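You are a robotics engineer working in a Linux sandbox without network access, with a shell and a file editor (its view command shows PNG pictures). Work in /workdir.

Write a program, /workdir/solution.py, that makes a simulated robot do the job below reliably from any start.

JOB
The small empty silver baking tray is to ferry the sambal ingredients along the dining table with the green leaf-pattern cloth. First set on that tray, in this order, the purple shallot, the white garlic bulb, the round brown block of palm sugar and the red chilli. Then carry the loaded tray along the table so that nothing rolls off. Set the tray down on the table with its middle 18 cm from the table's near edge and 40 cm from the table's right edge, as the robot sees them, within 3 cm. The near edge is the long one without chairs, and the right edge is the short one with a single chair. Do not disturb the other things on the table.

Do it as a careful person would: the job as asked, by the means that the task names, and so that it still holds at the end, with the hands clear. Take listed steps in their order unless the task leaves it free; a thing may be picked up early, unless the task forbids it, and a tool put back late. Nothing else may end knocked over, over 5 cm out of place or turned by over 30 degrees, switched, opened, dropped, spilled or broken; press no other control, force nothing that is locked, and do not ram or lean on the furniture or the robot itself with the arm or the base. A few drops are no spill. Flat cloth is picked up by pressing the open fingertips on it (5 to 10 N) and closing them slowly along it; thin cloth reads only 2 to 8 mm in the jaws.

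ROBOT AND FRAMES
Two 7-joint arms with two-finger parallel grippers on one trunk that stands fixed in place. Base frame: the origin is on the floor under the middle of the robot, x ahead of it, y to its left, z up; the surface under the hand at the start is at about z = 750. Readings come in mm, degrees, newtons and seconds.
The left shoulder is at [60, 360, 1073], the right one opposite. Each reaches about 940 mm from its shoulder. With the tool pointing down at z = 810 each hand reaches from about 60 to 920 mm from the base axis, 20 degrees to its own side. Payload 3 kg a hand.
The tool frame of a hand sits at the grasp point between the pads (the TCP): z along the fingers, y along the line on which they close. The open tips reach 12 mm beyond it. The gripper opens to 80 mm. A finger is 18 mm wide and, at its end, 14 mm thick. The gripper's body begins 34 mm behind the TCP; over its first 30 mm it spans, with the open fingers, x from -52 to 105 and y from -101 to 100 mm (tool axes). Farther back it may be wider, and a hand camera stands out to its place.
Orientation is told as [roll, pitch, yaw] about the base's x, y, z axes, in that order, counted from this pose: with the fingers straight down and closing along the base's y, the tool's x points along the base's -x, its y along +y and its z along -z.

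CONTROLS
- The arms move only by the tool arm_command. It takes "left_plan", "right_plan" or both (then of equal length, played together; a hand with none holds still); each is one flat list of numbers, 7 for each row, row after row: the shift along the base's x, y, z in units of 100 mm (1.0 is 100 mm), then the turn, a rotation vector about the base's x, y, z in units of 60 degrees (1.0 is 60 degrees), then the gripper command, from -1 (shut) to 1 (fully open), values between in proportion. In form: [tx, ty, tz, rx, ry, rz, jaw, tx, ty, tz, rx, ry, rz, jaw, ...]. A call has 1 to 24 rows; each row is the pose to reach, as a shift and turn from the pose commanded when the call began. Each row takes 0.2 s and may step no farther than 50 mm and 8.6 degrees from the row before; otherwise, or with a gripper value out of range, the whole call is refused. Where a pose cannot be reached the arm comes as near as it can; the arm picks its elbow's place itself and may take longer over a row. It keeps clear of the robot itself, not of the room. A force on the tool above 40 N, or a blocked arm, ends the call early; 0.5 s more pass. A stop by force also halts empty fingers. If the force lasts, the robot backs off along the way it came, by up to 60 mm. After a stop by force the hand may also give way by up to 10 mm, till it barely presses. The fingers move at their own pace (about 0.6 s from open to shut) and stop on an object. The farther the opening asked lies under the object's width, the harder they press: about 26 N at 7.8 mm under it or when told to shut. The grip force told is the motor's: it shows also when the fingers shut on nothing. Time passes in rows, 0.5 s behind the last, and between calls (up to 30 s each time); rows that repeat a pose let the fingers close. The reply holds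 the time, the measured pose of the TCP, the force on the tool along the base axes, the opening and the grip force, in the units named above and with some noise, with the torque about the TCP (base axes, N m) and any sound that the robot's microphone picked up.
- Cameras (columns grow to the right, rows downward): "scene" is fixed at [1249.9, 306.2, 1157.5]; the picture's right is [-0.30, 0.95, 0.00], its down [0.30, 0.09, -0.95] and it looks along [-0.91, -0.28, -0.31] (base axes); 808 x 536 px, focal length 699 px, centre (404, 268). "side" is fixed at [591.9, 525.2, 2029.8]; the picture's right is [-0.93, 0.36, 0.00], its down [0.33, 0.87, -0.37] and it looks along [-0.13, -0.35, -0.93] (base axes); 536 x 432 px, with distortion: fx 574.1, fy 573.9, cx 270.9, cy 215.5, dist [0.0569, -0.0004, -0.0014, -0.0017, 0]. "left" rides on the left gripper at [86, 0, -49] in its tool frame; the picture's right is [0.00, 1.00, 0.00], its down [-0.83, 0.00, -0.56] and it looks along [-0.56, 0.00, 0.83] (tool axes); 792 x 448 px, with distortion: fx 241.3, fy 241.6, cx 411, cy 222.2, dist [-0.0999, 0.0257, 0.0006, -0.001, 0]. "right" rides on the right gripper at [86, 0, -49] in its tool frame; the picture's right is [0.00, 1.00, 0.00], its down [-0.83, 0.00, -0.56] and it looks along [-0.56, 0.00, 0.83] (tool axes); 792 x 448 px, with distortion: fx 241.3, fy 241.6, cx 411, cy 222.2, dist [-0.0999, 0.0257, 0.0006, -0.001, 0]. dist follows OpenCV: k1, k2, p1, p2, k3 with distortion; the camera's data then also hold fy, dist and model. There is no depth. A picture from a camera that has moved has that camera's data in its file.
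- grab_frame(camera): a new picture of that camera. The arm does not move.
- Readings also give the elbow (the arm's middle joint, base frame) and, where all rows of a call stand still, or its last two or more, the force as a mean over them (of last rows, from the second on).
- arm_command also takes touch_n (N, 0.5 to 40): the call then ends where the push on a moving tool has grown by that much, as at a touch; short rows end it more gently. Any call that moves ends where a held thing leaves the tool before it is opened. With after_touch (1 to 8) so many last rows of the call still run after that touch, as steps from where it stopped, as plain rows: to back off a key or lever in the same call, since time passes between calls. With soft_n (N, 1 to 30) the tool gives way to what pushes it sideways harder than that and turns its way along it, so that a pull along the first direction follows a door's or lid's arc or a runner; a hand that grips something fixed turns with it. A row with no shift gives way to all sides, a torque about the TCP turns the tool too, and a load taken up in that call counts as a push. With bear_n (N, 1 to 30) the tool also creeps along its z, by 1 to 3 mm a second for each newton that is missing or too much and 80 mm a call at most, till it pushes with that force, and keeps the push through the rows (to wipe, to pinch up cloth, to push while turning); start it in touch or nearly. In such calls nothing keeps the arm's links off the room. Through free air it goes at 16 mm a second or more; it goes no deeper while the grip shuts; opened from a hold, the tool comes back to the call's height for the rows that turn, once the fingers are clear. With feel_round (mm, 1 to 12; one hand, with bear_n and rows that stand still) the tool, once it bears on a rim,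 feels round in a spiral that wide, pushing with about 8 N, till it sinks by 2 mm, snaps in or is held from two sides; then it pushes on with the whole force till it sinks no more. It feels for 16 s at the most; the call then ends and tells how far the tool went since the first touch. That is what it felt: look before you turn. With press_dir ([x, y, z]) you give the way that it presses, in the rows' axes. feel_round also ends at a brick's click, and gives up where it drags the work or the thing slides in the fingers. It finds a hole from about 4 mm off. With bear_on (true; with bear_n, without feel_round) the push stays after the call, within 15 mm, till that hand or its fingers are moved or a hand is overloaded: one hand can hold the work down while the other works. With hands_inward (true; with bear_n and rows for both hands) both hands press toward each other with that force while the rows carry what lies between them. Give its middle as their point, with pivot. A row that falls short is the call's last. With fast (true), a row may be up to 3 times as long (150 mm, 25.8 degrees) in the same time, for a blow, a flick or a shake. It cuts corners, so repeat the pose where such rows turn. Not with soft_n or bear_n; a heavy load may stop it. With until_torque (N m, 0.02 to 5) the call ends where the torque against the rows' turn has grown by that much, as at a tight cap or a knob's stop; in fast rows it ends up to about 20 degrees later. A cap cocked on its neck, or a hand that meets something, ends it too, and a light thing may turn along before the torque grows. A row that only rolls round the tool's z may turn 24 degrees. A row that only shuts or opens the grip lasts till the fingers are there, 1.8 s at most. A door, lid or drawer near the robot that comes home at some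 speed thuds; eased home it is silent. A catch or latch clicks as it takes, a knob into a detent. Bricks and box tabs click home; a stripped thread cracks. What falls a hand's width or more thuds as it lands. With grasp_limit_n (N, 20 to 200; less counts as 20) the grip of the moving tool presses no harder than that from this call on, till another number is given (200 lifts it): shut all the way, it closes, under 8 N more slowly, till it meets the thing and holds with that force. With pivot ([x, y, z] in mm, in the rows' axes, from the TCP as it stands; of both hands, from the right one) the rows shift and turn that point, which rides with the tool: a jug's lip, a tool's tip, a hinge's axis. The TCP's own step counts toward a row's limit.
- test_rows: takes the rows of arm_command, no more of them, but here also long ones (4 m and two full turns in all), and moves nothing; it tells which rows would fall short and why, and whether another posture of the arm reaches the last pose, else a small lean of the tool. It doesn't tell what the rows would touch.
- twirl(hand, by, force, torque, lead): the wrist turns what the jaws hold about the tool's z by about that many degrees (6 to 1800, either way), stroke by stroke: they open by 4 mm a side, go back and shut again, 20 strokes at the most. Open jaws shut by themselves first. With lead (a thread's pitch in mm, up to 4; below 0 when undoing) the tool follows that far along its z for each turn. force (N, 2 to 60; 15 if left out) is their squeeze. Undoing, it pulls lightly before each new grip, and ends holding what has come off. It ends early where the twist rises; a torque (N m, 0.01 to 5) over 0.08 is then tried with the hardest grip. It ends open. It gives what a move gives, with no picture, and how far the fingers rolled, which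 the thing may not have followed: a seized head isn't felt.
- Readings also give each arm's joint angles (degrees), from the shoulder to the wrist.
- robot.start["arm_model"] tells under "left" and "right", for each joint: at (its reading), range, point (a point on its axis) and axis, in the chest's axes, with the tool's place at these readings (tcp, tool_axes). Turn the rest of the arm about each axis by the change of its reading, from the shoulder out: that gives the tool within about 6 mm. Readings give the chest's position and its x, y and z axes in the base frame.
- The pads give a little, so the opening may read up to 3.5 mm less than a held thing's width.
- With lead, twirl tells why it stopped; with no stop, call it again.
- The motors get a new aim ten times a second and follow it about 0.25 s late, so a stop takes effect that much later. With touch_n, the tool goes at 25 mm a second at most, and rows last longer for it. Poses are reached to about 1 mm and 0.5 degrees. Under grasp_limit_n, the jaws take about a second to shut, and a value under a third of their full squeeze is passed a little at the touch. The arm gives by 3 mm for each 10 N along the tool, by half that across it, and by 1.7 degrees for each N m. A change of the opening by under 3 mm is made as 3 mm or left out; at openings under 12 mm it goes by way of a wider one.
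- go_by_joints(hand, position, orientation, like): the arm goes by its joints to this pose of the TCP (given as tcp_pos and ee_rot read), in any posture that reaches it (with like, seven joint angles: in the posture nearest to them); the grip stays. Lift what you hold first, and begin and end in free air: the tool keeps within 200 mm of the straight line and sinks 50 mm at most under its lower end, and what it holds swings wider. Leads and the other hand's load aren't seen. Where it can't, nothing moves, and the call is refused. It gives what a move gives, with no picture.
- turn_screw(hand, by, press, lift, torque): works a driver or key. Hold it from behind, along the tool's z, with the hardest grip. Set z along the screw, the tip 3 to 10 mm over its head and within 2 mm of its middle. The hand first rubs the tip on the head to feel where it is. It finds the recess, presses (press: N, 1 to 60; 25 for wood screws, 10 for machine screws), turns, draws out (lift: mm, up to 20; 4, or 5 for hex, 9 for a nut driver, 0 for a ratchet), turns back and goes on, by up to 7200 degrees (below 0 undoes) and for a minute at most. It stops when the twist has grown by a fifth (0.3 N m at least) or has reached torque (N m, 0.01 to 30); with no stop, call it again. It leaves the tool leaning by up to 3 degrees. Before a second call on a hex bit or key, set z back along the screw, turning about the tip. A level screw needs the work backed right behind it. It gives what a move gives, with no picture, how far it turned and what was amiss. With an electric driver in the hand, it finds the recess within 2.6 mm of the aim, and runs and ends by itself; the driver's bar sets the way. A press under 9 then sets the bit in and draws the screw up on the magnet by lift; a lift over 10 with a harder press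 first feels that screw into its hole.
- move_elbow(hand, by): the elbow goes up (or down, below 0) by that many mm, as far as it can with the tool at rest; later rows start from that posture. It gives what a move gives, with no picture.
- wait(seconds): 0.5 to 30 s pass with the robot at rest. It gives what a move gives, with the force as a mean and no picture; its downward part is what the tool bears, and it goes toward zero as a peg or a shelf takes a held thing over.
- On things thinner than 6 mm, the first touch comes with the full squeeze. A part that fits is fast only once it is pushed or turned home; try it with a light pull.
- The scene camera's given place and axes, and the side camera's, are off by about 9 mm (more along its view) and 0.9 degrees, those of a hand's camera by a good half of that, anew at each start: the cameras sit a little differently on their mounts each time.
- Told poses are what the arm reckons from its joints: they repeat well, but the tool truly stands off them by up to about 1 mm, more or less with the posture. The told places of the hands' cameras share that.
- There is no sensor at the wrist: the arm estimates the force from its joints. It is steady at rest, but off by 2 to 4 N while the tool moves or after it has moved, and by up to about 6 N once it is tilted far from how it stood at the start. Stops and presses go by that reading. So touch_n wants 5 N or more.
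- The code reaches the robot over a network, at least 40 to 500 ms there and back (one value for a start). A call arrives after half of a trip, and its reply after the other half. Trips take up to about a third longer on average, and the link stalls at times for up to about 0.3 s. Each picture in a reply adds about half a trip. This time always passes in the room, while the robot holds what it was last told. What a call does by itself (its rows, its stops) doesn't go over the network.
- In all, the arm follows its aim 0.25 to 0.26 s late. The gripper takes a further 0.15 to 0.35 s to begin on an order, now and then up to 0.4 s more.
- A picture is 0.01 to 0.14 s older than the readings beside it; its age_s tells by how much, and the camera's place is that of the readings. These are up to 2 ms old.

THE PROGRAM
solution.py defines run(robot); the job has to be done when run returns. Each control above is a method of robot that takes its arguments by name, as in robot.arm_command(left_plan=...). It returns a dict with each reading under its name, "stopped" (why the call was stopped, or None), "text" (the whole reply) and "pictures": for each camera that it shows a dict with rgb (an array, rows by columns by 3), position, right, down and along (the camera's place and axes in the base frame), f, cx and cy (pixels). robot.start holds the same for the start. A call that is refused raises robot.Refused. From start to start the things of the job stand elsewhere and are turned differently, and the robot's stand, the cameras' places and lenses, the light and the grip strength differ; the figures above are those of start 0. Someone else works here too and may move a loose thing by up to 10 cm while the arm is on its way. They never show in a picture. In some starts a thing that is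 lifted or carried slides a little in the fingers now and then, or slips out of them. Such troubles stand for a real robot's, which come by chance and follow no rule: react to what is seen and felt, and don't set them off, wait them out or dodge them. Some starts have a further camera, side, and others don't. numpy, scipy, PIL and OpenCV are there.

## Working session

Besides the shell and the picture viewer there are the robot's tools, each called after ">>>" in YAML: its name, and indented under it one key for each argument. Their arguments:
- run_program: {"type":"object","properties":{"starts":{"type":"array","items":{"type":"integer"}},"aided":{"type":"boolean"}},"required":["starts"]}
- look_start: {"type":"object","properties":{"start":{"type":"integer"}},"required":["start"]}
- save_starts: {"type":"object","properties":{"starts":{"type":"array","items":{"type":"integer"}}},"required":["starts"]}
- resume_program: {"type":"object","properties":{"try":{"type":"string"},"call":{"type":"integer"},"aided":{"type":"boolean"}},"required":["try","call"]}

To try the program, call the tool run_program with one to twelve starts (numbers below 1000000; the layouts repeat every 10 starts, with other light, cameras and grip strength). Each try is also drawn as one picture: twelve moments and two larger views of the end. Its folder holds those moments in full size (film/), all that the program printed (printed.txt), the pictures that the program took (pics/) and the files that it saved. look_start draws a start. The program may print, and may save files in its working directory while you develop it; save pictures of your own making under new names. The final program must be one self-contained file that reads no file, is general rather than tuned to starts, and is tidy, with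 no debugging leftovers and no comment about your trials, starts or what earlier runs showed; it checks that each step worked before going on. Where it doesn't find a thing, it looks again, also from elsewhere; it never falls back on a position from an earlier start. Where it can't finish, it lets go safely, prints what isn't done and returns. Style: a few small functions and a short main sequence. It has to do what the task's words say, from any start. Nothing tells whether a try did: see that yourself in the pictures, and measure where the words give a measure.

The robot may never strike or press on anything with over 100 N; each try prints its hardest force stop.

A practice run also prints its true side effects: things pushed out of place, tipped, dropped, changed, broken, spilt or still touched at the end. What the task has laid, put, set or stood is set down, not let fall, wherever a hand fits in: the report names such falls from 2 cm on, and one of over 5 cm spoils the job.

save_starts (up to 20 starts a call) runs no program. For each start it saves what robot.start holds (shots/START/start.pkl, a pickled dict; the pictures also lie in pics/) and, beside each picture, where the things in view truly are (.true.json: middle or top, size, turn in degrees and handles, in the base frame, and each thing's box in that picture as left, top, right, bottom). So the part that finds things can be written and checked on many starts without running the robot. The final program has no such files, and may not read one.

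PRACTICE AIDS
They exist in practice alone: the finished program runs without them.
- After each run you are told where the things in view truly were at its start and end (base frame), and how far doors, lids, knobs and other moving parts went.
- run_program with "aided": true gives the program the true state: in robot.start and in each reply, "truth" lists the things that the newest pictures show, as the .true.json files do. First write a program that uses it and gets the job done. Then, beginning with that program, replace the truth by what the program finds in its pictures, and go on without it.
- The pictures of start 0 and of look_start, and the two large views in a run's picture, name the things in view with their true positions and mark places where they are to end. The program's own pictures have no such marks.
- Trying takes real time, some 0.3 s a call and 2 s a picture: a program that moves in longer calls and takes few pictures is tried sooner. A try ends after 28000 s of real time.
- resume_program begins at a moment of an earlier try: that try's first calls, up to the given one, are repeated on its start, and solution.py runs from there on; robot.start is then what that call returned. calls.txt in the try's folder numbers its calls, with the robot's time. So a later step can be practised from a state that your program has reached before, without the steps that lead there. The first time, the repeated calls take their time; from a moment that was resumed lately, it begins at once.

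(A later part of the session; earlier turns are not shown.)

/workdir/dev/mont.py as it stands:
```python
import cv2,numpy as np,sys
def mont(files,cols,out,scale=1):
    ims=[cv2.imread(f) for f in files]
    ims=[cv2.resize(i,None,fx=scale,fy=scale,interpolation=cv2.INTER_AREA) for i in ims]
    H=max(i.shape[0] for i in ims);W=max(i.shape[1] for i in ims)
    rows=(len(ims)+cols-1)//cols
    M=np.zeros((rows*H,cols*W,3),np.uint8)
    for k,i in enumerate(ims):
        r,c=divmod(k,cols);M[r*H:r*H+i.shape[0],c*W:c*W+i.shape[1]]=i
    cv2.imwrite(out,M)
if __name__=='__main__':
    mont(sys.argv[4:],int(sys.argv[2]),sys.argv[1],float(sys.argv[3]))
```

>>> run_program:
  starts: [0,1,2,3,4,5,6,7,8,9]
  aided: true

```text
start 0: the program ran to its end; ended at 53 s after 43 calls; force stops 0; side effects: none; picture: runs/004_start0/film.png
truly, at the start (base frame, mm): shallot middle [540.0, -33.0, 770.0], turned -61.0 degrees; cake tin top [493.0, 358.0, 754.0], turned -90.0 degrees; garlic bulb middle [655.0, -44.0, 774.0], turned 148.0 degrees; palm sugar block middle [573.0, 110.0, 772.0], turned 137.0 degrees; chilli middle [478.0, -249.0, 758.0], turned 11.0 degrees; cake tin middle [493.0, 358.0, 761.0], turned -90.0 degrees; dining table top [850.0, 73.0, 750.0], turned -90.0 degrees; tiffin lid middle [800.0, -290.0, 833.0], turned -90.0 degrees; tiffin tin middle [800.0, -290.0, 780.0], turned -90.0 degrees; tiffin tin middle [800.0, -435.0, 780.0], turned -90.0 degrees; table spoon middle [780.0, 250.0, 752.0], turned -30.0 degrees; tea spoon middle [745.0, 410.0, 756.0], turned -65.0 degrees; nasi lemak packet middle [801.0, 79.0, 773.0]; melamine plate middle [800.0, 80.0, 761.0], turned -90.0 degrees; sauce dish middle [920.0, -120.0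, 761.0], turned -90.0 degrees; tea spoon middle [745.0, 520.0, 756.0], turned -65.0 degrees
truly, at the end (base frame, mm): shallot middle [540.0, -33.0, 770.0], turned -61.0 degrees; cake tin top [493.0, 358.0, 754.0], turned -90.0 degrees; garlic bulb middle [655.0, -44.0, 774.0], turned 148.0 degrees; palm sugar block middle [573.0, 110.0, 772.0], turned 137.0 degrees; chilli middle [478.0, -249.0, 758.0], turned 11.0 degrees; cake tin middle [493.0, 358.0, 761.0], turned -90.0 degrees; dining table top [850.0, 73.0, 750.0], turned -90.0 degrees; tea spoon middle [745.0, 410.0, 756.0], turned -65.0 degrees; tea spoon middle [745.0, 520.0, 756.0], turned -65.0 degrees; table spoon middle [780.0, 250.0, 752.0], turned -30.0 degrees; coffee cup middle [856.0, 440.0, 789.0], turned 180.0 degrees; coffee tray middle [820.0, 530.0, 761.0], turned -90.0 degrees; tea spoon middle [745.0, 630.0, 756.0], turned -65.0 degrees; tiffin tin middle [800.0, -435.0, 780.0], turned -90.0 degrees; coffee cup middle [856.0, 540.0, 789.0], turned 180.0 degrees; tiffin lid middle [800.0, -290.0, 833.0], turned -90.0 degrees
[559.3, 240.1, 1050.4] [559.8, -240.2, 1050.9] [0.1, 24.9, 0.0] [0.1, 24.6, 0.0]
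[680.7, 417.6, 1039.6] [660.2, -41.2, 1040.2] [-0.2, 22.2, -0.3] [-0.1, 22.5, 24.8]
[520.7, 402.3, 1020.1] [520.4, -78.7, 1019.1] [-0.1, 4.7, -44.9] [-0.1, 4.8, -44.8]
[499.7, 80.1, 1019.0] [520.8, -400.1, 1019.9] [0.1, 5.0, 45.3] [-0.1, 5.2, 45.4]
[659.9, 39.9, 1041.2] [679.4, -439.5, 1040.8] [0.1, 22.0, -25.1] [0.1, 22.0, -0.5]
[720.0, 239.6, 1020.0] [719.5, -240.6, 1019.8] [-0.4, 25.3, -0.3] [-0.4, 24.8, 0.0]

start 1: the program ran to its end; ended at 52 s after 43 calls; force stops 0; side effects: none; picture: runs/004_start1/film.png
truly, at the start (base frame, mm): shallot middle [601.0, 106.0, 770.0], turned -159.0 degrees; cake tin top [471.0, 142.0, 754.0], turned -90.0 degrees; garlic bulb middle [500.0, -170.0, 774.0], turned -32.0 degrees; palm sugar block middle [603.0, -18.0, 772.0], turned -17.0 degrees; chilli middle [435.0, -85.0, 758.0], turned 17.0 degrees; cake tin middle [471.0, 142.0, 761.0], turned -90.0 degrees; dining table top [800.0, 73.0, 750.0], turned -90.0 degrees; tiffin lid middle [750.0, -290.0, 833.0], turned -90.0 degrees; tiffin tin middle [750.0, -290.0, 780.0], turned -90.0 degrees; nasi lemak packet middle [751.0, 79.0, 773.0]; melamine plate middle [750.0, 80.0, 761.0], turned -90.0 degrees; tiffin tin middle [750.0, -435.0, 780.0], turned -90.0 degrees; table spoon middle [730.0, 250.0, 752.0], turned -30.0 degrees; tea spoon middle [695.0, 410.0, 756.0], turned -65.0 degrees; sugar bowl middle [850.0, 260.0, 771.0], turned -90.0 degrees; sauce dish middle [860.0, -10.0, 761.0], turned -90.0 degrees
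truly, at the end (base frame, mm): shallot middle [601.0, 106.0, 770.0], turned -159.0 degrees; cake tin top [471.0, 142.0, 754.0], turned -90.0 degrees; garlic bulb middle [500.0, -170.0, 774.0], turned -32.0 degrees; palm sugar block middle [603.0, -18.0, 772.0], turned -17.0 degrees; chilli middle [435.0, -85.0, 758.0], turned 17.0 degrees; cake tin middle [471.0, 142.0, 761.0], turned -90.0 degrees; dining table top [800.0, 73.0, 750.0], turned -90.0 degrees; nasi lemak packet middle [751.0, 79.0, 773.0]; table spoon middle [730.0, 250.0, 752.0], turned -30.0 degrees; melamine plate middle [750.0, 80.0, 761.0], turned -90.0 degrees; tiffin tin middle [750.0, -435.0, 780.0], turned -90.0 degrees; tea spoon middle [695.0, 410.0, 756.0], turned -65.0 degrees; tiffin lid middle [750.0, -290.0, 833.0], turned -90.0 degrees; tiffin tin middle [750.0, -290.0, 780.0], turned -90.0 degrees; sugar bowl middle [850.0, 260.0, 771.0], turned -90.0 degrees
[560.3, 239.1, 1050.1] [559.7, -240.0, 1050.4] [0.1, 25.1, 0.0] [0.0, 25.1, -0.1]
[679.3, 419.7, 1040.4] [660.3, -41.5, 1040.5] [0.1, 22.0, 0.3] [0.1, 21.9, 25.1]
[520.8, 401.2, 1019.6] [519.6, -78.8, 1019.1] [0.0, 5.0, -45.3] [0.0, 5.2, -45.1]
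[499.6, 79.6, 1020.4] [519.9, -399.6, 1019.9] [-0.1, 5.1, 45.4] [0.3, 4.8, 45.0]
[659.9, 40.6, 1040.1] [680.0, -439.2, 1040.8] [0.0, 21.7, -25.3] [-0.1, 21.9, 0.0]
[719.5, 240.0, 1018.9] [720.5, -240.5, 1019.5] [-0.1, 25.2, -0.1] [-0.1, 25.1, 0.1]

start 2: the program ran to its end; ended at 60 s after 43 calls; force stops 0; side effects: none; picture: runs/004_start2/film.png
truly, at the start (base frame, mm): shallot middle [525.0, 3.0, 770.0], turned -77.0 degrees; cake tin top [578.0, 142.0, 754.0], turned -90.0 degrees; garlic bulb middle [589.0, -8.0, 774.0], turned -180.0 degrees; palm sugar block middle [828.0, -133.0, 772.0], turned 153.0 degrees; chilli middle [665.0, -220.0, 758.0], turned 70.0 degrees; cake tin middle [578.0, 142.0, 761.0], turned -90.0 degrees; dining table top [900.0, 72.0, 750.0], turned -90.0 degrees; tiffin lid middle [850.0, -290.0, 833.0], turned -90.0 degrees; table spoon middle [830.0, 250.0, 752.0], turned -30.0 degrees; tiffin tin middle [850.0, -290.0, 780.0], turned -90.0 degrees; tea spoon middle [795.0, 410.0, 756.0], turned -65.0 degrees; nasi lemak packet middle [851.0, 79.0, 773.0]
truly, at the end (base frame, mm): shallot middle [525.0, 3.0, 770.0], turned -77.0 degrees; cake tin top [578.0, 142.0, 754.0], turned -90.0 degrees; garlic bulb middle [589.0, -8.0, 774.0], turned -180.0 degrees; palm sugar block middle [828.0, -133.0, 772.0], turned 153.0 degrees; chilli middle [665.0, -220.0, 758.0], turned 70.0 degrees; cake tin middle [578.0, 142.0, 761.0], turned -90.0 degrees; dining table top [900.0, 72.0, 750.0], turned -90.0 degrees; nasi lemak packet middle [851.0, 79.0, 773.0]; table spoon middle [830.0, 250.0, 752.0], turned -30.0 degrees; melamine plate middle [850.0, 80.0, 761.0], turned -90.0 degrees; tea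 spoon middle [795.0, 410.0, 756.0], turned -65.0 degrees; sugar bowl middle [950.0, 260.0, 771.0], turned -90.0 degrees
[560.5, 240.2, 1049.9] [560.1, -239.2, 1050.3] [0.0, 24.8, 0.0] [-0.2, 25.2, 0.0]
[679.7, 418.6, 1040.3] [659.9, -42.0, 1040.1] [0.2, 22.3, -0.1] [0.3, 21.6, 25.0]
[520.1, 401.8, 1019.9] [520.2, -77.8, 1020.1] [-0.3, 4.7, -45.0] [-0.2, 5.1, -45.0]
[499.5, 79.6, 1020.4] [520.4, -400.4, 1019.9] [0.0, 5.4, 45.1] [0.3, 5.1, 44.9]
[660.1, 40.5, 1039.4] [680.0, -440.2, 1039.3] [-0.1, 21.6, -24.9] [-0.3, 22.1, 0.2]
[719.9, 239.7, 1019.8] [719.8, -240.0, 1020.6] [0.1, 25.1, -0.2] [0.1, 24.9, -0.2]

start 3: the program ran to its end; ended at 39 s after 43 calls; force stops 0; side effects: none; picture: runs/004_start3/film.png
truly, at the start (base frame, mm): shallot middle [589.0, -102.0, 770.0], turned 59.0 degrees; cake tin top [537.0, 120.0, 754.0], turned -90.0 degrees; garlic bulb middle [467.0, -197.0, 774.0], turned 79.0 degrees; palm sugar block middle [681.0, -106.0, 772.0], turned -106.0 degrees; chilli middle [603.0, -205.0, 758.0], turned 152.0 degrees; cake tin middle [537.0, 120.0, 761.0], turned -90.0 degrees; dining table top [850.0, 72.0, 750.0], turned -90.0 degrees; tiffin lid middle [800.0, -290.0, 833.0], turned -90.0 degrees; tiffin tin middle [800.0, -290.0, 780.0], turned -90.0 degrees; tiffin tin middle [800.0, -435.0, 780.0], turned -90.0 degrees; nasi lemak packet middle [801.0, 79.0, 773.0]; melamine plate middle [800.0, 80.0, 761.0], turned -90.0 degrees; table spoon middle [780.0, 250.0, 752.0], turned -30.0 degrees
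truly, at the end (base frame, mm): shallot middle [589.0, -102.0, 770.0], turned 59.0 degrees; cake tin top [537.0, 120.0, 754.0], turned -90.0 degrees; garlic bulb middle [467.0, -197.0, 774.0], turned 79.0 degrees; palm sugar block middle [681.0, -106.0, 772.0], turned -106.0 degrees; chilli middle [603.0, -205.0, 758.0], turned 152.0 degrees; cake tin middle [537.0, 120.0, 761.0], turned -90.0 degrees; dining table top [850.0, 72.0, 750.0], turned -90.0 degrees; nasi lemak packet middle [801.0, 79.0, 773.0]; melamine plate middle [800.0, 80.0, 761.0], turned -90.0 degrees; table spoon middle [780.0, 250.0, 752.0], turned -30.0 degrees; tea spoon middle [745.0, 410.0, 756.0], turned -65.0 degrees; sugar bowl middle [900.0, 260.0, 771.0], turned -90.0 degrees; tiffin tin middle [800.0, -435.0, 780.0], turned -90.0 degrees; sauce dish middle [910.0, -10.0, 761.0], turned -90.0 degrees; tiffin lid middle [800.0, -290.0, 833.0], turned -90.0 degrees
[560.1, 240.4, 1049.5] [559.3, -239.4, 1049.4] [-0.2, 25.0, 0.0] [-0.3, 25.0, -0.1]
[679.8, 420.0, 1040.9] [661.0, -40.0, 1040.1] [0.1, 22.0, -0.1] [0.4, 22.1, 25.1]
[519.9, 399.6, 1020.1] [519.7, -80.4, 1020.2] [0.3, 5.0, -45.1] [-0.1, 5.0, -45.2]
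[500.3, 80.4, 1019.6] [519.5, -399.8, 1020.3] [-0.4, 5.1, 45.1] [0.0, 4.7, 45.3]
[659.8, 39.1, 1039.3] [680.5, -440.0, 1040.0] [-0.1, 21.9, -24.9] [-0.1, 22.3, -0.1]
[720.4, 241.2, 1021.3] [720.4, -238.7, 1019.8] [0.1, 25.0, 0.0] [0.1, 24.9, -0.1]

start 4: the program ran to its end; ended at 37 s after 43 calls; force stops 0; side effects: none; picture: runs/004_start4/film.png
truly, at the start (base frame, mm): shallot middle [521.0, -78.0, 770.0], turned 93.0 degrees; cake tin top [504.0, 293.0, 754.0], turned -90.0 degrees; garlic bulb middle [600.0, -312.0, 774.0], turned 120.0 degrees; palm sugar block middle [520.0, -178.0, 772.0], turned 67.0 degrees; chilli middle [635.0, -88.0, 758.0], turned 50.0 degrees; cake tin middle [504.0, 293.0, 761.0], turned -90.0 degrees; dining table top [850.0, 22.0, 750.0], turned -90.0 degrees; nasi lemak packet middle [801.0, 29.0, 773.0]; tiffin lid middle [800.0, -340.0, 833.0], turned -90.0 degrees; melamine plate middle [800.0, 30.0, 761.0], turned -90.0 degrees; table spoon middle [780.0, 200.0, 752.0], turned -30.0 degrees; tiffin tin middle [800.0, -485.0, 780.0], turned -90.0 degrees; tiffin tin middle [800.0, -340.0, 780.0], turned -90.0 degrees; tea spoon middle [745.0, 360.0, 756.0], turned -65.0 degrees; sugar bowl middle [900.0, 210.0, 771.0], turned -90.0 degrees
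truly, at the end (base frame, mm): shallot middle [521.0, -78.0, 770.0], turned 93.0 degrees; cake tin top [504.0, 293.0, 754.0], turned -90.0 degrees; garlic bulb middle [600.0, -312.0, 774.0], turned 120.0 degrees; palm sugar block middle [520.0, -178.0, 772.0], turned 67.0 degrees; chilli middle [635.0, -88.0, 758.0], turned 50.0 degrees; cake tin middle [504.0, 293.0, 761.0], turned -90.0 degrees; dining table top [850.0, 22.0, 750.0], turned -90.0 degrees; tea spoon middle [745.0, 360.0, 756.0], turned -65.0 degrees; table spoon middle [780.0, 200.0, 752.0], turned -30.0 degrees; tea spoon middle [745.0, 470.0, 756.0], turned -65.0 degrees; coffee cup middle [856.0, 390.0, 789.0], turned 180.0 degrees; coffee tray middle [820.0, 480.0, 761.0], turned -90.0 degrees; tea spoon middle [745.0, 580.0, 756.0], turned -65.0 degrees; tiffin lid middle [800.0, -340.0, 833.0], turned -90.0 degrees; tiffin tin middle [800.0, -485.0, 780.0], turned -90.0 degrees; nasi lemak packet middle [801.0, 29.0, 773.0]
[559.9, 239.3, 1050.6] [559.3, -239.4, 1051.1] [-0.1, 24.7, -0.1] [-0.2, 24.8, 0.0]
[680.8, 420.5, 1040.0] [661.1, -41.5, 1040.3] [-0.1, 22.5, 0.1] [0.3, 22.1, 24.9]
[519.5, 400.6, 1018.9] [520.0, -79.1, 1017.7] [0.3, 4.8, -45.2] [0.0, 5.3, -45.0]
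[499.6, 79.5, 1020.9] [519.6, -400.5, 1020.7] [-0.1, 5.1, 45.4] [-0.2, 4.7, 45.1]
[660.6, 40.2, 1040.1] [679.8, -439.0, 1039.9] [-0.1, 21.8, -25.3] [-0.2, 22.2, -0.2]
[719.9, 240.0, 1019.9] [719.7, -240.8, 1020.5] [0.0, 25.3, 0.0] [0.3, 24.8, 0.1]

start 5: the program ran to its end; ended at 52 s after 43 calls; force stops 0; side effects: none; picture: runs/004_start5/film.png
truly, at the start (base frame, mm): shallot middle [572.0, 29.0, 770.0], turned -78.0 degrees; cake tin top [489.0, 323.0, 754.0], turned -90.0 degrees; garlic bulb middle [513.0, -338.0, 774.0], turned -138.0 degrees; palm sugar block middle [600.0, 151.0, 772.0], turned -163.0 degrees; chilli middle [654.0, -25.0, 758.0], turned -83.0 degrees; cake tin middle [489.0, 323.0, 761.0], turned -90.0 degrees; dining table top [850.0, 22.0, 750.0], turned -90.0 degrees; table spoon middle [780.0, 200.0, 752.0], turned -30.0 degrees; tea spoon middle [745.0, 360.0, 756.0], turned -65.0 degrees; nasi lemak packet middle [801.0, 29.0, 773.0]; melamine plate middle [800.0, 30.0, 761.0], turned -90.0 degrees; tiffin lid middle [800.0, -340.0, 833.0], turned -90.0 degrees; sugar bowl middle [900.0, 210.0, 771.0], turned -90.0 degrees; coffee cup middle [856.0, 390.0, 789.0], turned 180.0 degrees; tea spoon middle [745.0, 470.0, 756.0], turned -65.0 degrees; tiffin tin middle [800.0, -340.0, 780.0], turned -90.0 degrees
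truly, at the end (base frame, mm): shallot middle [572.0, 29.0, 770.0], turned -78.0 degrees; cake tin top [489.0, 323.0, 754.0], turned -90.0 degrees; garlic bulb middle [513.0, -338.0, 774.0], turned -138.0 degrees; palm sugar block middle [600.0, 151.0, 772.0], turned -163.0 degrees; chilli middle [654.0, -25.0, 758.0], turned -83.0 degrees; cake tin middle [489.0, 323.0, 761.0], turned -90.0 degrees; dining table top [850.0, 22.0, 750.0], turned -90.0 degrees; tea spoon middle [745.0, 360.0, 756.0], turned -65.0 degrees; tea spoon middle [745.0, 470.0, 756.0], turned -65.0 degrees; table spoon middle [780.0, 200.0, 752.0], turned -30.0 degrees; tea spoon middle [745.0, 580.0, 756.0], turned -65.0 degrees; coffee cup middle [856.0, 390.0, 789.0], turned 180.0 degrees; coffee tray middle [820.0, 480.0, 761.0], turned -90.0 degrees; tiffin lid middle [800.0, -340.0, 833.0], turned -90.0 degrees; tiffin tin middle [800.0, -485.0, 780.0], turned -90.0 degrees; coffee cup middle [856.0, 490.0, 789.0], turned 180.0 degrees
[559.7, 240.4, 1049.7] [559.8, -240.1, 1050.0] [0.2, 25.1, 0.0] [0.0, 25.1, 0.1]
[680.0, 418.8, 1041.1] [659.6, -39.9, 1039.5] [-0.2, 22.1, 0.0] [0.2, 22.0, 25.0]
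[520.7, 401.0, 1019.4] [520.7, -80.7, 1020.5] [-0.2, 4.9, -45.0] [0.0, 5.0, -44.9]
[500.1, 79.2, 1019.7] [519.6, -399.5, 1020.5] [0.3, 4.7, 45.3] [-0.1, 5.1, 45.0]
[659.4, 41.4, 1039.7] [679.7, -439.6, 1039.3] [-0.1, 22.4, -25.2] [-0.1, 21.7, 0.1]
[720.1, 238.5, 1020.3] [720.9, -241.1, 1021.2] [0.1, 25.0, 0.0] [0.0, 25.1, -0.3]

start 6: the program ran to its end; ended at 60 s after 43 calls; force stops 0; side effects: none; picture: runs/004_start6/film.png
truly, at the start (base frame, mm): shallot middle [629.0, 135.0, 770.0], turned 171.0 degrees; cake tin top [497.0, 178.0, 754.0], turned -90.0 degrees; garlic bulb middle [617.0, 1.0, 774.0], turned 101.0 degrees; palm sugar block middle [611.0, -218.0, 772.0], turned -44.0 degrees; chilli middle [766.0, -129.0, 758.0], turned 150.0 degrees; cake tin middle [497.0, 178.0, 761.0], turned -90.0 degrees; dining table top [850.0, 72.0, 750.0], turned -90.0 degrees; table spoon middle [780.0, 250.0, 752.0], turned -30.0 degrees; tiffin lid middle [800.0, -290.0, 833.0], turned -90.0 degrees; nasi lemak packet middle [801.0, 79.0, 773.0]; melamine plate middle [800.0, 80.0, 761.0], turned -90.0 degrees; tea spoon middle [745.0, 410.0, 756.0], turned -65.0 degrees; tiffin tin middle [800.0, -290.0, 780.0], turned -90.0 degrees; sugar bowl middle [900.0, 260.0, 771.0], turned -90.0 degrees; tiffin tin middle [800.0, -435.0, 780.0], turned -90.0 degrees; coffee cup middle [856.0, 440.0, 789.0], turned 180.0 degrees
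truly, at the end (base frame, mm): shallot middle [629.0, 135.0, 770.0], turned 171.0 degrees; cake tin top [497.0, 178.0, 754.0], turned -90.0 degrees; garlic bulb middle [617.0, 1.0, 774.0], turned 101.0 degrees; palm sugar block middle [611.0, -218.0, 772.0], turned -44.0 degrees; chilli middle [766.0, -129.0, 758.0], turned 150.0 degrees; cake tin middle [497.0, 178.0, 761.0], turned -90.0 degrees; dining table top [850.0, 72.0, 750.0], turned -90.0 degrees; table spoon middle [780.0, 250.0, 752.0], turned -30.0 degrees; nasi lemak packet middle [801.0, 79.0, 773.0]; melamine plate middle [800.0, 80.0, 761.0], turned -90.0 degrees; tea spoon middle [745.0, 410.0, 756.0], turned -65.0 degrees; tiffin tin middle [800.0, -435.0, 780.0], turned -90.0 degrees; tiffin lid middle [800.0, -290.0, 833.0], turned -90.0 degrees; sugar bowl middle [900.0, 260.0, 771.0], turned -90.0 degrees
[559.6, 240.1, 1050.1] [559.6, -239.8, 1050.4] [0.2, 24.9, 0.1] [0.0, 25.2, 0.0]
[680.7, 420.3, 1039.1] [660.5, -39.8, 1039.7] [-0.3, 22.3, -0.3] [0.1, 21.7, 25.2]
[519.8, 399.6, 1020.2] [519.1, -80.9, 1019.7] [0.0, 4.7, -44.8] [-0.1, 5.2, -45.3]
[499.8, 80.7, 1020.0] [520.7, -399.7, 1020.7] [0.0, 5.1, 45.3] [0.3, 4.8, 45.6]
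[660.4, 40.0, 1040.2] [679.8, -439.9, 1038.7] [-0.1, 21.9, -25.2] [-0.3, 22.1, -0.7]
[719.8, 241.5, 1020.1] [720.1, -239.0, 1020.4] [0.2, 25.1, 0.0] [-0.1, 25.0, 0.4]

start 7: the program ran to its end; ended at 61 s after 43 calls; force stops 0; side effects: none; picture: runs/004_start7/film.png
truly, at the start (base frame, mm): shallot middle [484.0, 204.0, 770.0], turned -137.0 degrees; cake tin top [512.0, 343.0, 754.0], turned -90.0 degrees; garlic bulb middle [573.0, -202.0, 774.0], turned 95.0 degrees; palm sugar block middle [476.0, 31.0, 772.0], turned -109.0 degrees; chilli middle [730.0, -109.0, 758.0], turned -137.0 degrees; cake tin middle [512.0, 343.0, 761.0], turned -90.0 degrees; dining table top [800.0, 72.0, 750.0], turned -90.0 degrees; tiffin lid middle [750.0, -290.0, 833.0], turned -90.0 degrees; tiffin tin middle [750.0, -290.0, 780.0], turned -90.0 degrees; table spoon middle [730.0, 250.0, 752.0], turned -30.0 degrees; tiffin tin middle [750.0, -435.0, 780.0], turned -90.0 degrees; nasi lemak packet middle [751.0, 79.0, 773.0]; tea spoon middle [695.0, 410.0, 756.0], turned -65.0 degrees; melamine plate middle [750.0, 80.0, 761.0], turned -90.0 degrees; sugar bowl middle [850.0, 260.0, 771.0], turned -90.0 degrees; sauce dish middle [870.0, -120.0, 761.0], turned -90.0 degrees
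truly, at the end (base frame, mm): shallot middle [484.0, 204.0, 770.0], turned -137.0 degrees; cake tin top [512.0, 343.0, 754.0], turned -90.0 degrees; garlic bulb middle [573.0, -202.0, 774.0], turned 95.0 degrees; palm sugar block middle [476.0, 31.0, 772.0], turned -109.0 degrees; chilli middle [730.0, -109.0, 758.0], turned -137.0 degrees; cake tin middle [512.0, 343.0, 761.0], turned -90.0 degrees; dining table top [800.0, 72.0, 750.0], turned -90.0 degrees; tea spoon middle [695.0, 410.0, 756.0], turned -65.0 degrees; table spoon middle [730.0, 250.0, 752.0], turned -30.0 degrees; tea spoon middle [695.0, 520.0, 756.0], turned -65.0 degrees; coffee cup middle [806.0, 440.0, 789.0], turned 180.0 degrees; coffee tray middle [770.0, 530.0, 761.0], turned -90.0 degrees; sugar bowl middle [850.0, 260.0, 771.0], turned -90.0 degrees; tiffin tin middle [750.0, -435.0, 780.0], turned -90.0 degrees; tea spoon middle [695.0, 630.0, 756.0], turned -65.0 degrees; coffee cup middle [806.0, 540.0, 789.0], turned 180.0 degrees
[559.5, 240.2, 1050.1] [559.5, -239.6, 1049.7] [-0.1, 24.9, 0.0] [-0.1, 24.9, -0.1]
[680.9, 418.8, 1040.2] [660.6, -39.9, 1040.1] [0.2, 22.2, 0.0] [0.3, 22.1, 25.0]
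[519.6, 400.9, 1019.4] [519.8, -80.4, 1020.5] [0.0, 4.7, -44.9] [0.0, 5.0, -44.8]
[500.2, 80.4, 1020.8] [519.8, -399.7, 1019.9] [-0.1, 5.3, 45.0] [0.0, 4.9, 45.1]
[660.3, 40.0, 1039.9] [680.4, -440.1, 1040.1] [0.1, 21.7, -25.1] [-0.5, 22.0, -0.1]
[719.4, 240.1, 1019.2] [719.5, -240.6, 1019.4] [-0.2, 25.1, 0.0] [0.2, 25.0, -0.2]

start 8: the program ran to its end; ended at 46 s after 43 calls; force stops 0; side effects: none; picture: runs/004_start8/film.png
truly, at the start (base frame, mm): shallot middle [440.0, -167.0, 770.0], turned -11.0 degrees; cake tin top [509.0, 172.0, 754.0], turned -90.0 degrees; garlic bulb middle [505.0, -168.0, 774.0], turned 9.0 degrees; palm sugar block middle [623.0, -83.0, 772.0], turned 177.0 degrees; chilli middle [497.0, -303.0, 758.0], turned 91.0 degrees; cake tin middle [509.0, 172.0, 761.0], turned -90.0 degrees; dining table top [800.0, 73.0, 750.0], turned -90.0 degrees; nasi lemak packet middle [751.0, 79.0, 773.0]; melamine plate middle [750.0, 80.0, 761.0], turned -90.0 degrees; table spoon middle [730.0, 250.0, 752.0], turned -30.0 degrees; tiffin lid middle [750.0, -290.0, 833.0], turned -90.0 degrees; sugar bowl middle [850.0, 260.0, 771.0], turned -90.0 degrees; tea spoon middle [695.0, 410.0, 756.0], turned -65.0 degrees; tiffin tin middle [750.0, -290.0, 780.0], turned -90.0 degrees; sauce dish middle [860.0, -10.0, 761.0], turned -90.0 degrees; tiffin tin middle [750.0, -435.0, 780.0], turned -90.0 degrees
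truly, at the end (base frame, mm): shallot middle [440.0, -167.0, 770.0], turned -11.0 degrees; cake tin top [509.0, 172.0, 754.0], turned -90.0 degrees; garlic bulb middle [505.0, -168.0, 774.0], turned 9.0 degrees; palm sugar block middle [623.0, -83.0, 772.0], turned 177.0 degrees; chilli middle [497.0, -303.0, 758.0], turned 91.0 degrees; cake tin middle [509.0, 172.0, 761.0], turned -90.0 degrees; dining table top [800.0, 73.0, 750.0], turned -90.0 degrees; table spoon middle [730.0, 250.0, 752.0], turned -30.0 degrees; nasi lemak packet middle [751.0, 79.0, 773.0]; melamine plate middle [750.0, 80.0, 761.0], turned -90.0 degrees; tea spoon middle [695.0, 410.0, 756.0], turned -65.0 degrees; tiffin tin middle [750.0, -435.0, 780.0], turned -90.0 degrees; sugar bowl middle [850.0, 260.0, 771.0], turned -90.0 degrees; tiffin lid middle [750.0, -290.0, 833.0], turned -90.0 degrees; tiffin tin middle [750.0, -290.0, 780.0], turned -90.0 degrees; coffee cup middle [806.0, 440.0, 789.0], turned 180.0 degrees
[559.5, 239.8, 1050.5] [559.8, -240.4, 1049.7] [-0.1, 24.8, -0.3] [0.0, 25.1, 0.0]
[680.7, 420.2, 1039.1] [659.9, -40.3, 1040.2] [0.2, 22.2, 0.2] [0.0, 22.0, 25.0]
[519.9, 400.0, 1019.7] [520.0, -79.8, 1019.6] [-0.1, 5.1, -44.8] [0.1, 5.2, -45.0]
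[499.8, 79.6, 1020.3] [520.5, -399.8, 1020.1] [-0.1, 4.6, 44.8] [0.1, 4.6, 45.2]
[660.4, 40.1, 1040.1] [679.9, -440.3, 1039.8] [0.1, 22.2, -24.9] [-0.4, 21.9, -0.2]
[719.1, 239.8, 1020.9] [719.8, -239.6, 1020.3] [-0.4, 25.2, 0.0] [0.0, 25.0, -0.3]

start 9: the program ran to its end; ended at 46 s after 43 calls; force stops 0; side effects: none; picture: runs/004_start9/film.png
truly, at the start (base frame, mm): shallot middle [524.0, 160.0, 770.0], turned -67.0 degrees; cake tin top [451.0, 341.0, 754.0], turned -90.0 degrees; garlic bulb middle [533.0, -37.0, 774.0], turned -41.0 degrees; palm sugar block middle [538.0, 56.0, 772.0], turned 125.0 degrees; chilli middle [634.0, -173.0, 758.0], turned -104.0 degrees; cake tin middle [451.0, 341.0, 761.0], turned -90.0 degrees; dining table top [800.0, 122.0, 750.0], turned -90.0 degrees; tiffin lid middle [750.0, -240.0, 833.0], turned -90.0 degrees; table spoon middle [730.0, 300.0, 752.0], turned -30.0 degrees; nasi lemak packet middle [751.0, 129.0, 773.0]; melamine plate middle [750.0, 130.0, 761.0], turned -90.0 degrees; tiffin tin middle [750.0, -240.0, 780.0], turned -90.0 degrees; tea spoon middle [695.0, 460.0, 756.0], turned -65.0 degrees; sugar bowl middle [850.0, 310.0, 771.0], turned -90.0 degrees; tiffin tin middle [750.0, -385.0, 780.0], turned -90.0 degrees; coffee cup middle [806.0, 490.0, 789.0], turned 180.0 degrees
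truly, at the end (base frame, mm): shallot middle [524.0, 160.0, 770.0], turned -67.0 degrees; cake tin top [451.0, 341.0, 754.0], turned -90.0 degrees; garlic bulb middle [533.0, -37.0, 774.0], turned -41.0 degrees; palm sugar block middle [538.0, 56.0, 772.0], turned 125.0 degrees; chilli middle [634.0, -173.0, 758.0], turned -104.0 degrees; cake tin middle [451.0, 341.0, 761.0], turned -90.0 degrees; dining table top [800.0, 122.0, 750.0], turned -90.0 degrees; tea spoon middle [695.0, 460.0, 756.0], turned -65.0 degrees; table spoon middle [730.0, 300.0, 752.0], turned -30.0 degrees; tea spoon middle [695.0, 570.0, 756.0], turned -65.0 degrees; tiffin tin middle [750.0, -385.0, 780.0], turned -90.0 degrees; nasi lemak packet middle [751.0, 129.0, 773.0]; melamine plate middle [750.0, 130.0, 761.0], turned -90.0 degrees; coffee cup middle [806.0, 490.0, 789.0], turned 180.0 degrees; tiffin lid middle [750.0, -240.0, 833.0], turned -90.0 degrees; sugar bowl middle [850.0, 310.0, 771.0], turned -90.0 degrees
[560.0, 240.0, 1049.9] [560.2, -239.9, 1050.3] [-0.2, 25.1, -0.1] [0.0, 24.8, 0.1]
[679.9, 418.1, 1039.7] [659.8, -40.9, 1039.9] [0.4, 22.1, 0.0] [-0.1, 22.2, 24.8]
[520.3, 401.6, 1020.0] [520.5, -79.5, 1019.9] [-0.4, 4.7, -44.8] [0.1, 5.1, -44.8]
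[500.1, 80.2, 1020.2] [519.2, -399.2, 1020.1] [0.5, 4.9, 45.1] [0.2, 4.8, 45.0]
[660.2, 40.0, 1040.3] [680.8, -440.4, 1040.0] [-0.3, 22.1, -25.1] [-0.5, 22.2, -0.2]
[719.7, 240.5, 1019.7] [718.6, -239.8, 1019.6] [-0.1, 25.2, -0.2] [0.3, 25.0, 0.0]
```

```bash
cd /workdir; ls runs/004_start2/pics/*.png | tr '\n' ' '; python3 dev/mont.py dev/m1.png 3 0.75 $(ls runs/004_start2/pics/*.png | sed -n 5,16p); python3 dev/mont.py dev/m2.png 3 0.75 $(ls runs/004_start2/pics/*.png | sed -n '18p;20p;22p;24p;25p;26p')
```

```text
runs/004_start2/pics/000_left.png runs/004_start2/pics/000_right.png runs/004_start2/pics/000_scene.png runs/004_start2/pics/000_side.png runs/004_start2/pics/002_left.png runs/004_start2/pics/003_right.png runs/004_start2/pics/006_left.png runs/004_start2/pics/007_right.png runs/004_start2/pics/009_left.png runs/004_start2/pics/011_right.png runs/004_start2/pics/013_left.png runs/004_start2/pics/015_right.png runs/004_start2/pics/017_left.png runs/004_start2/pics/018_right.png runs/004_start2/pics/021_left.png runs/004_start2/pics/022_right.png runs/004_start2/pics/024_left.png runs/004_start2/pics/027_left.png runs/004_start2/pics/030_left.png runs/004_start2/pics/033_left.png runs/004_start2/pics/037_right.png runs/004_start2/pics/039_right.png runs/004_start2/pics/043_right.png runs/004_start2/pics/045_right.png runs/004_start2/pics/049_left.png runs/004_start2/pics/051_left.png 
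```

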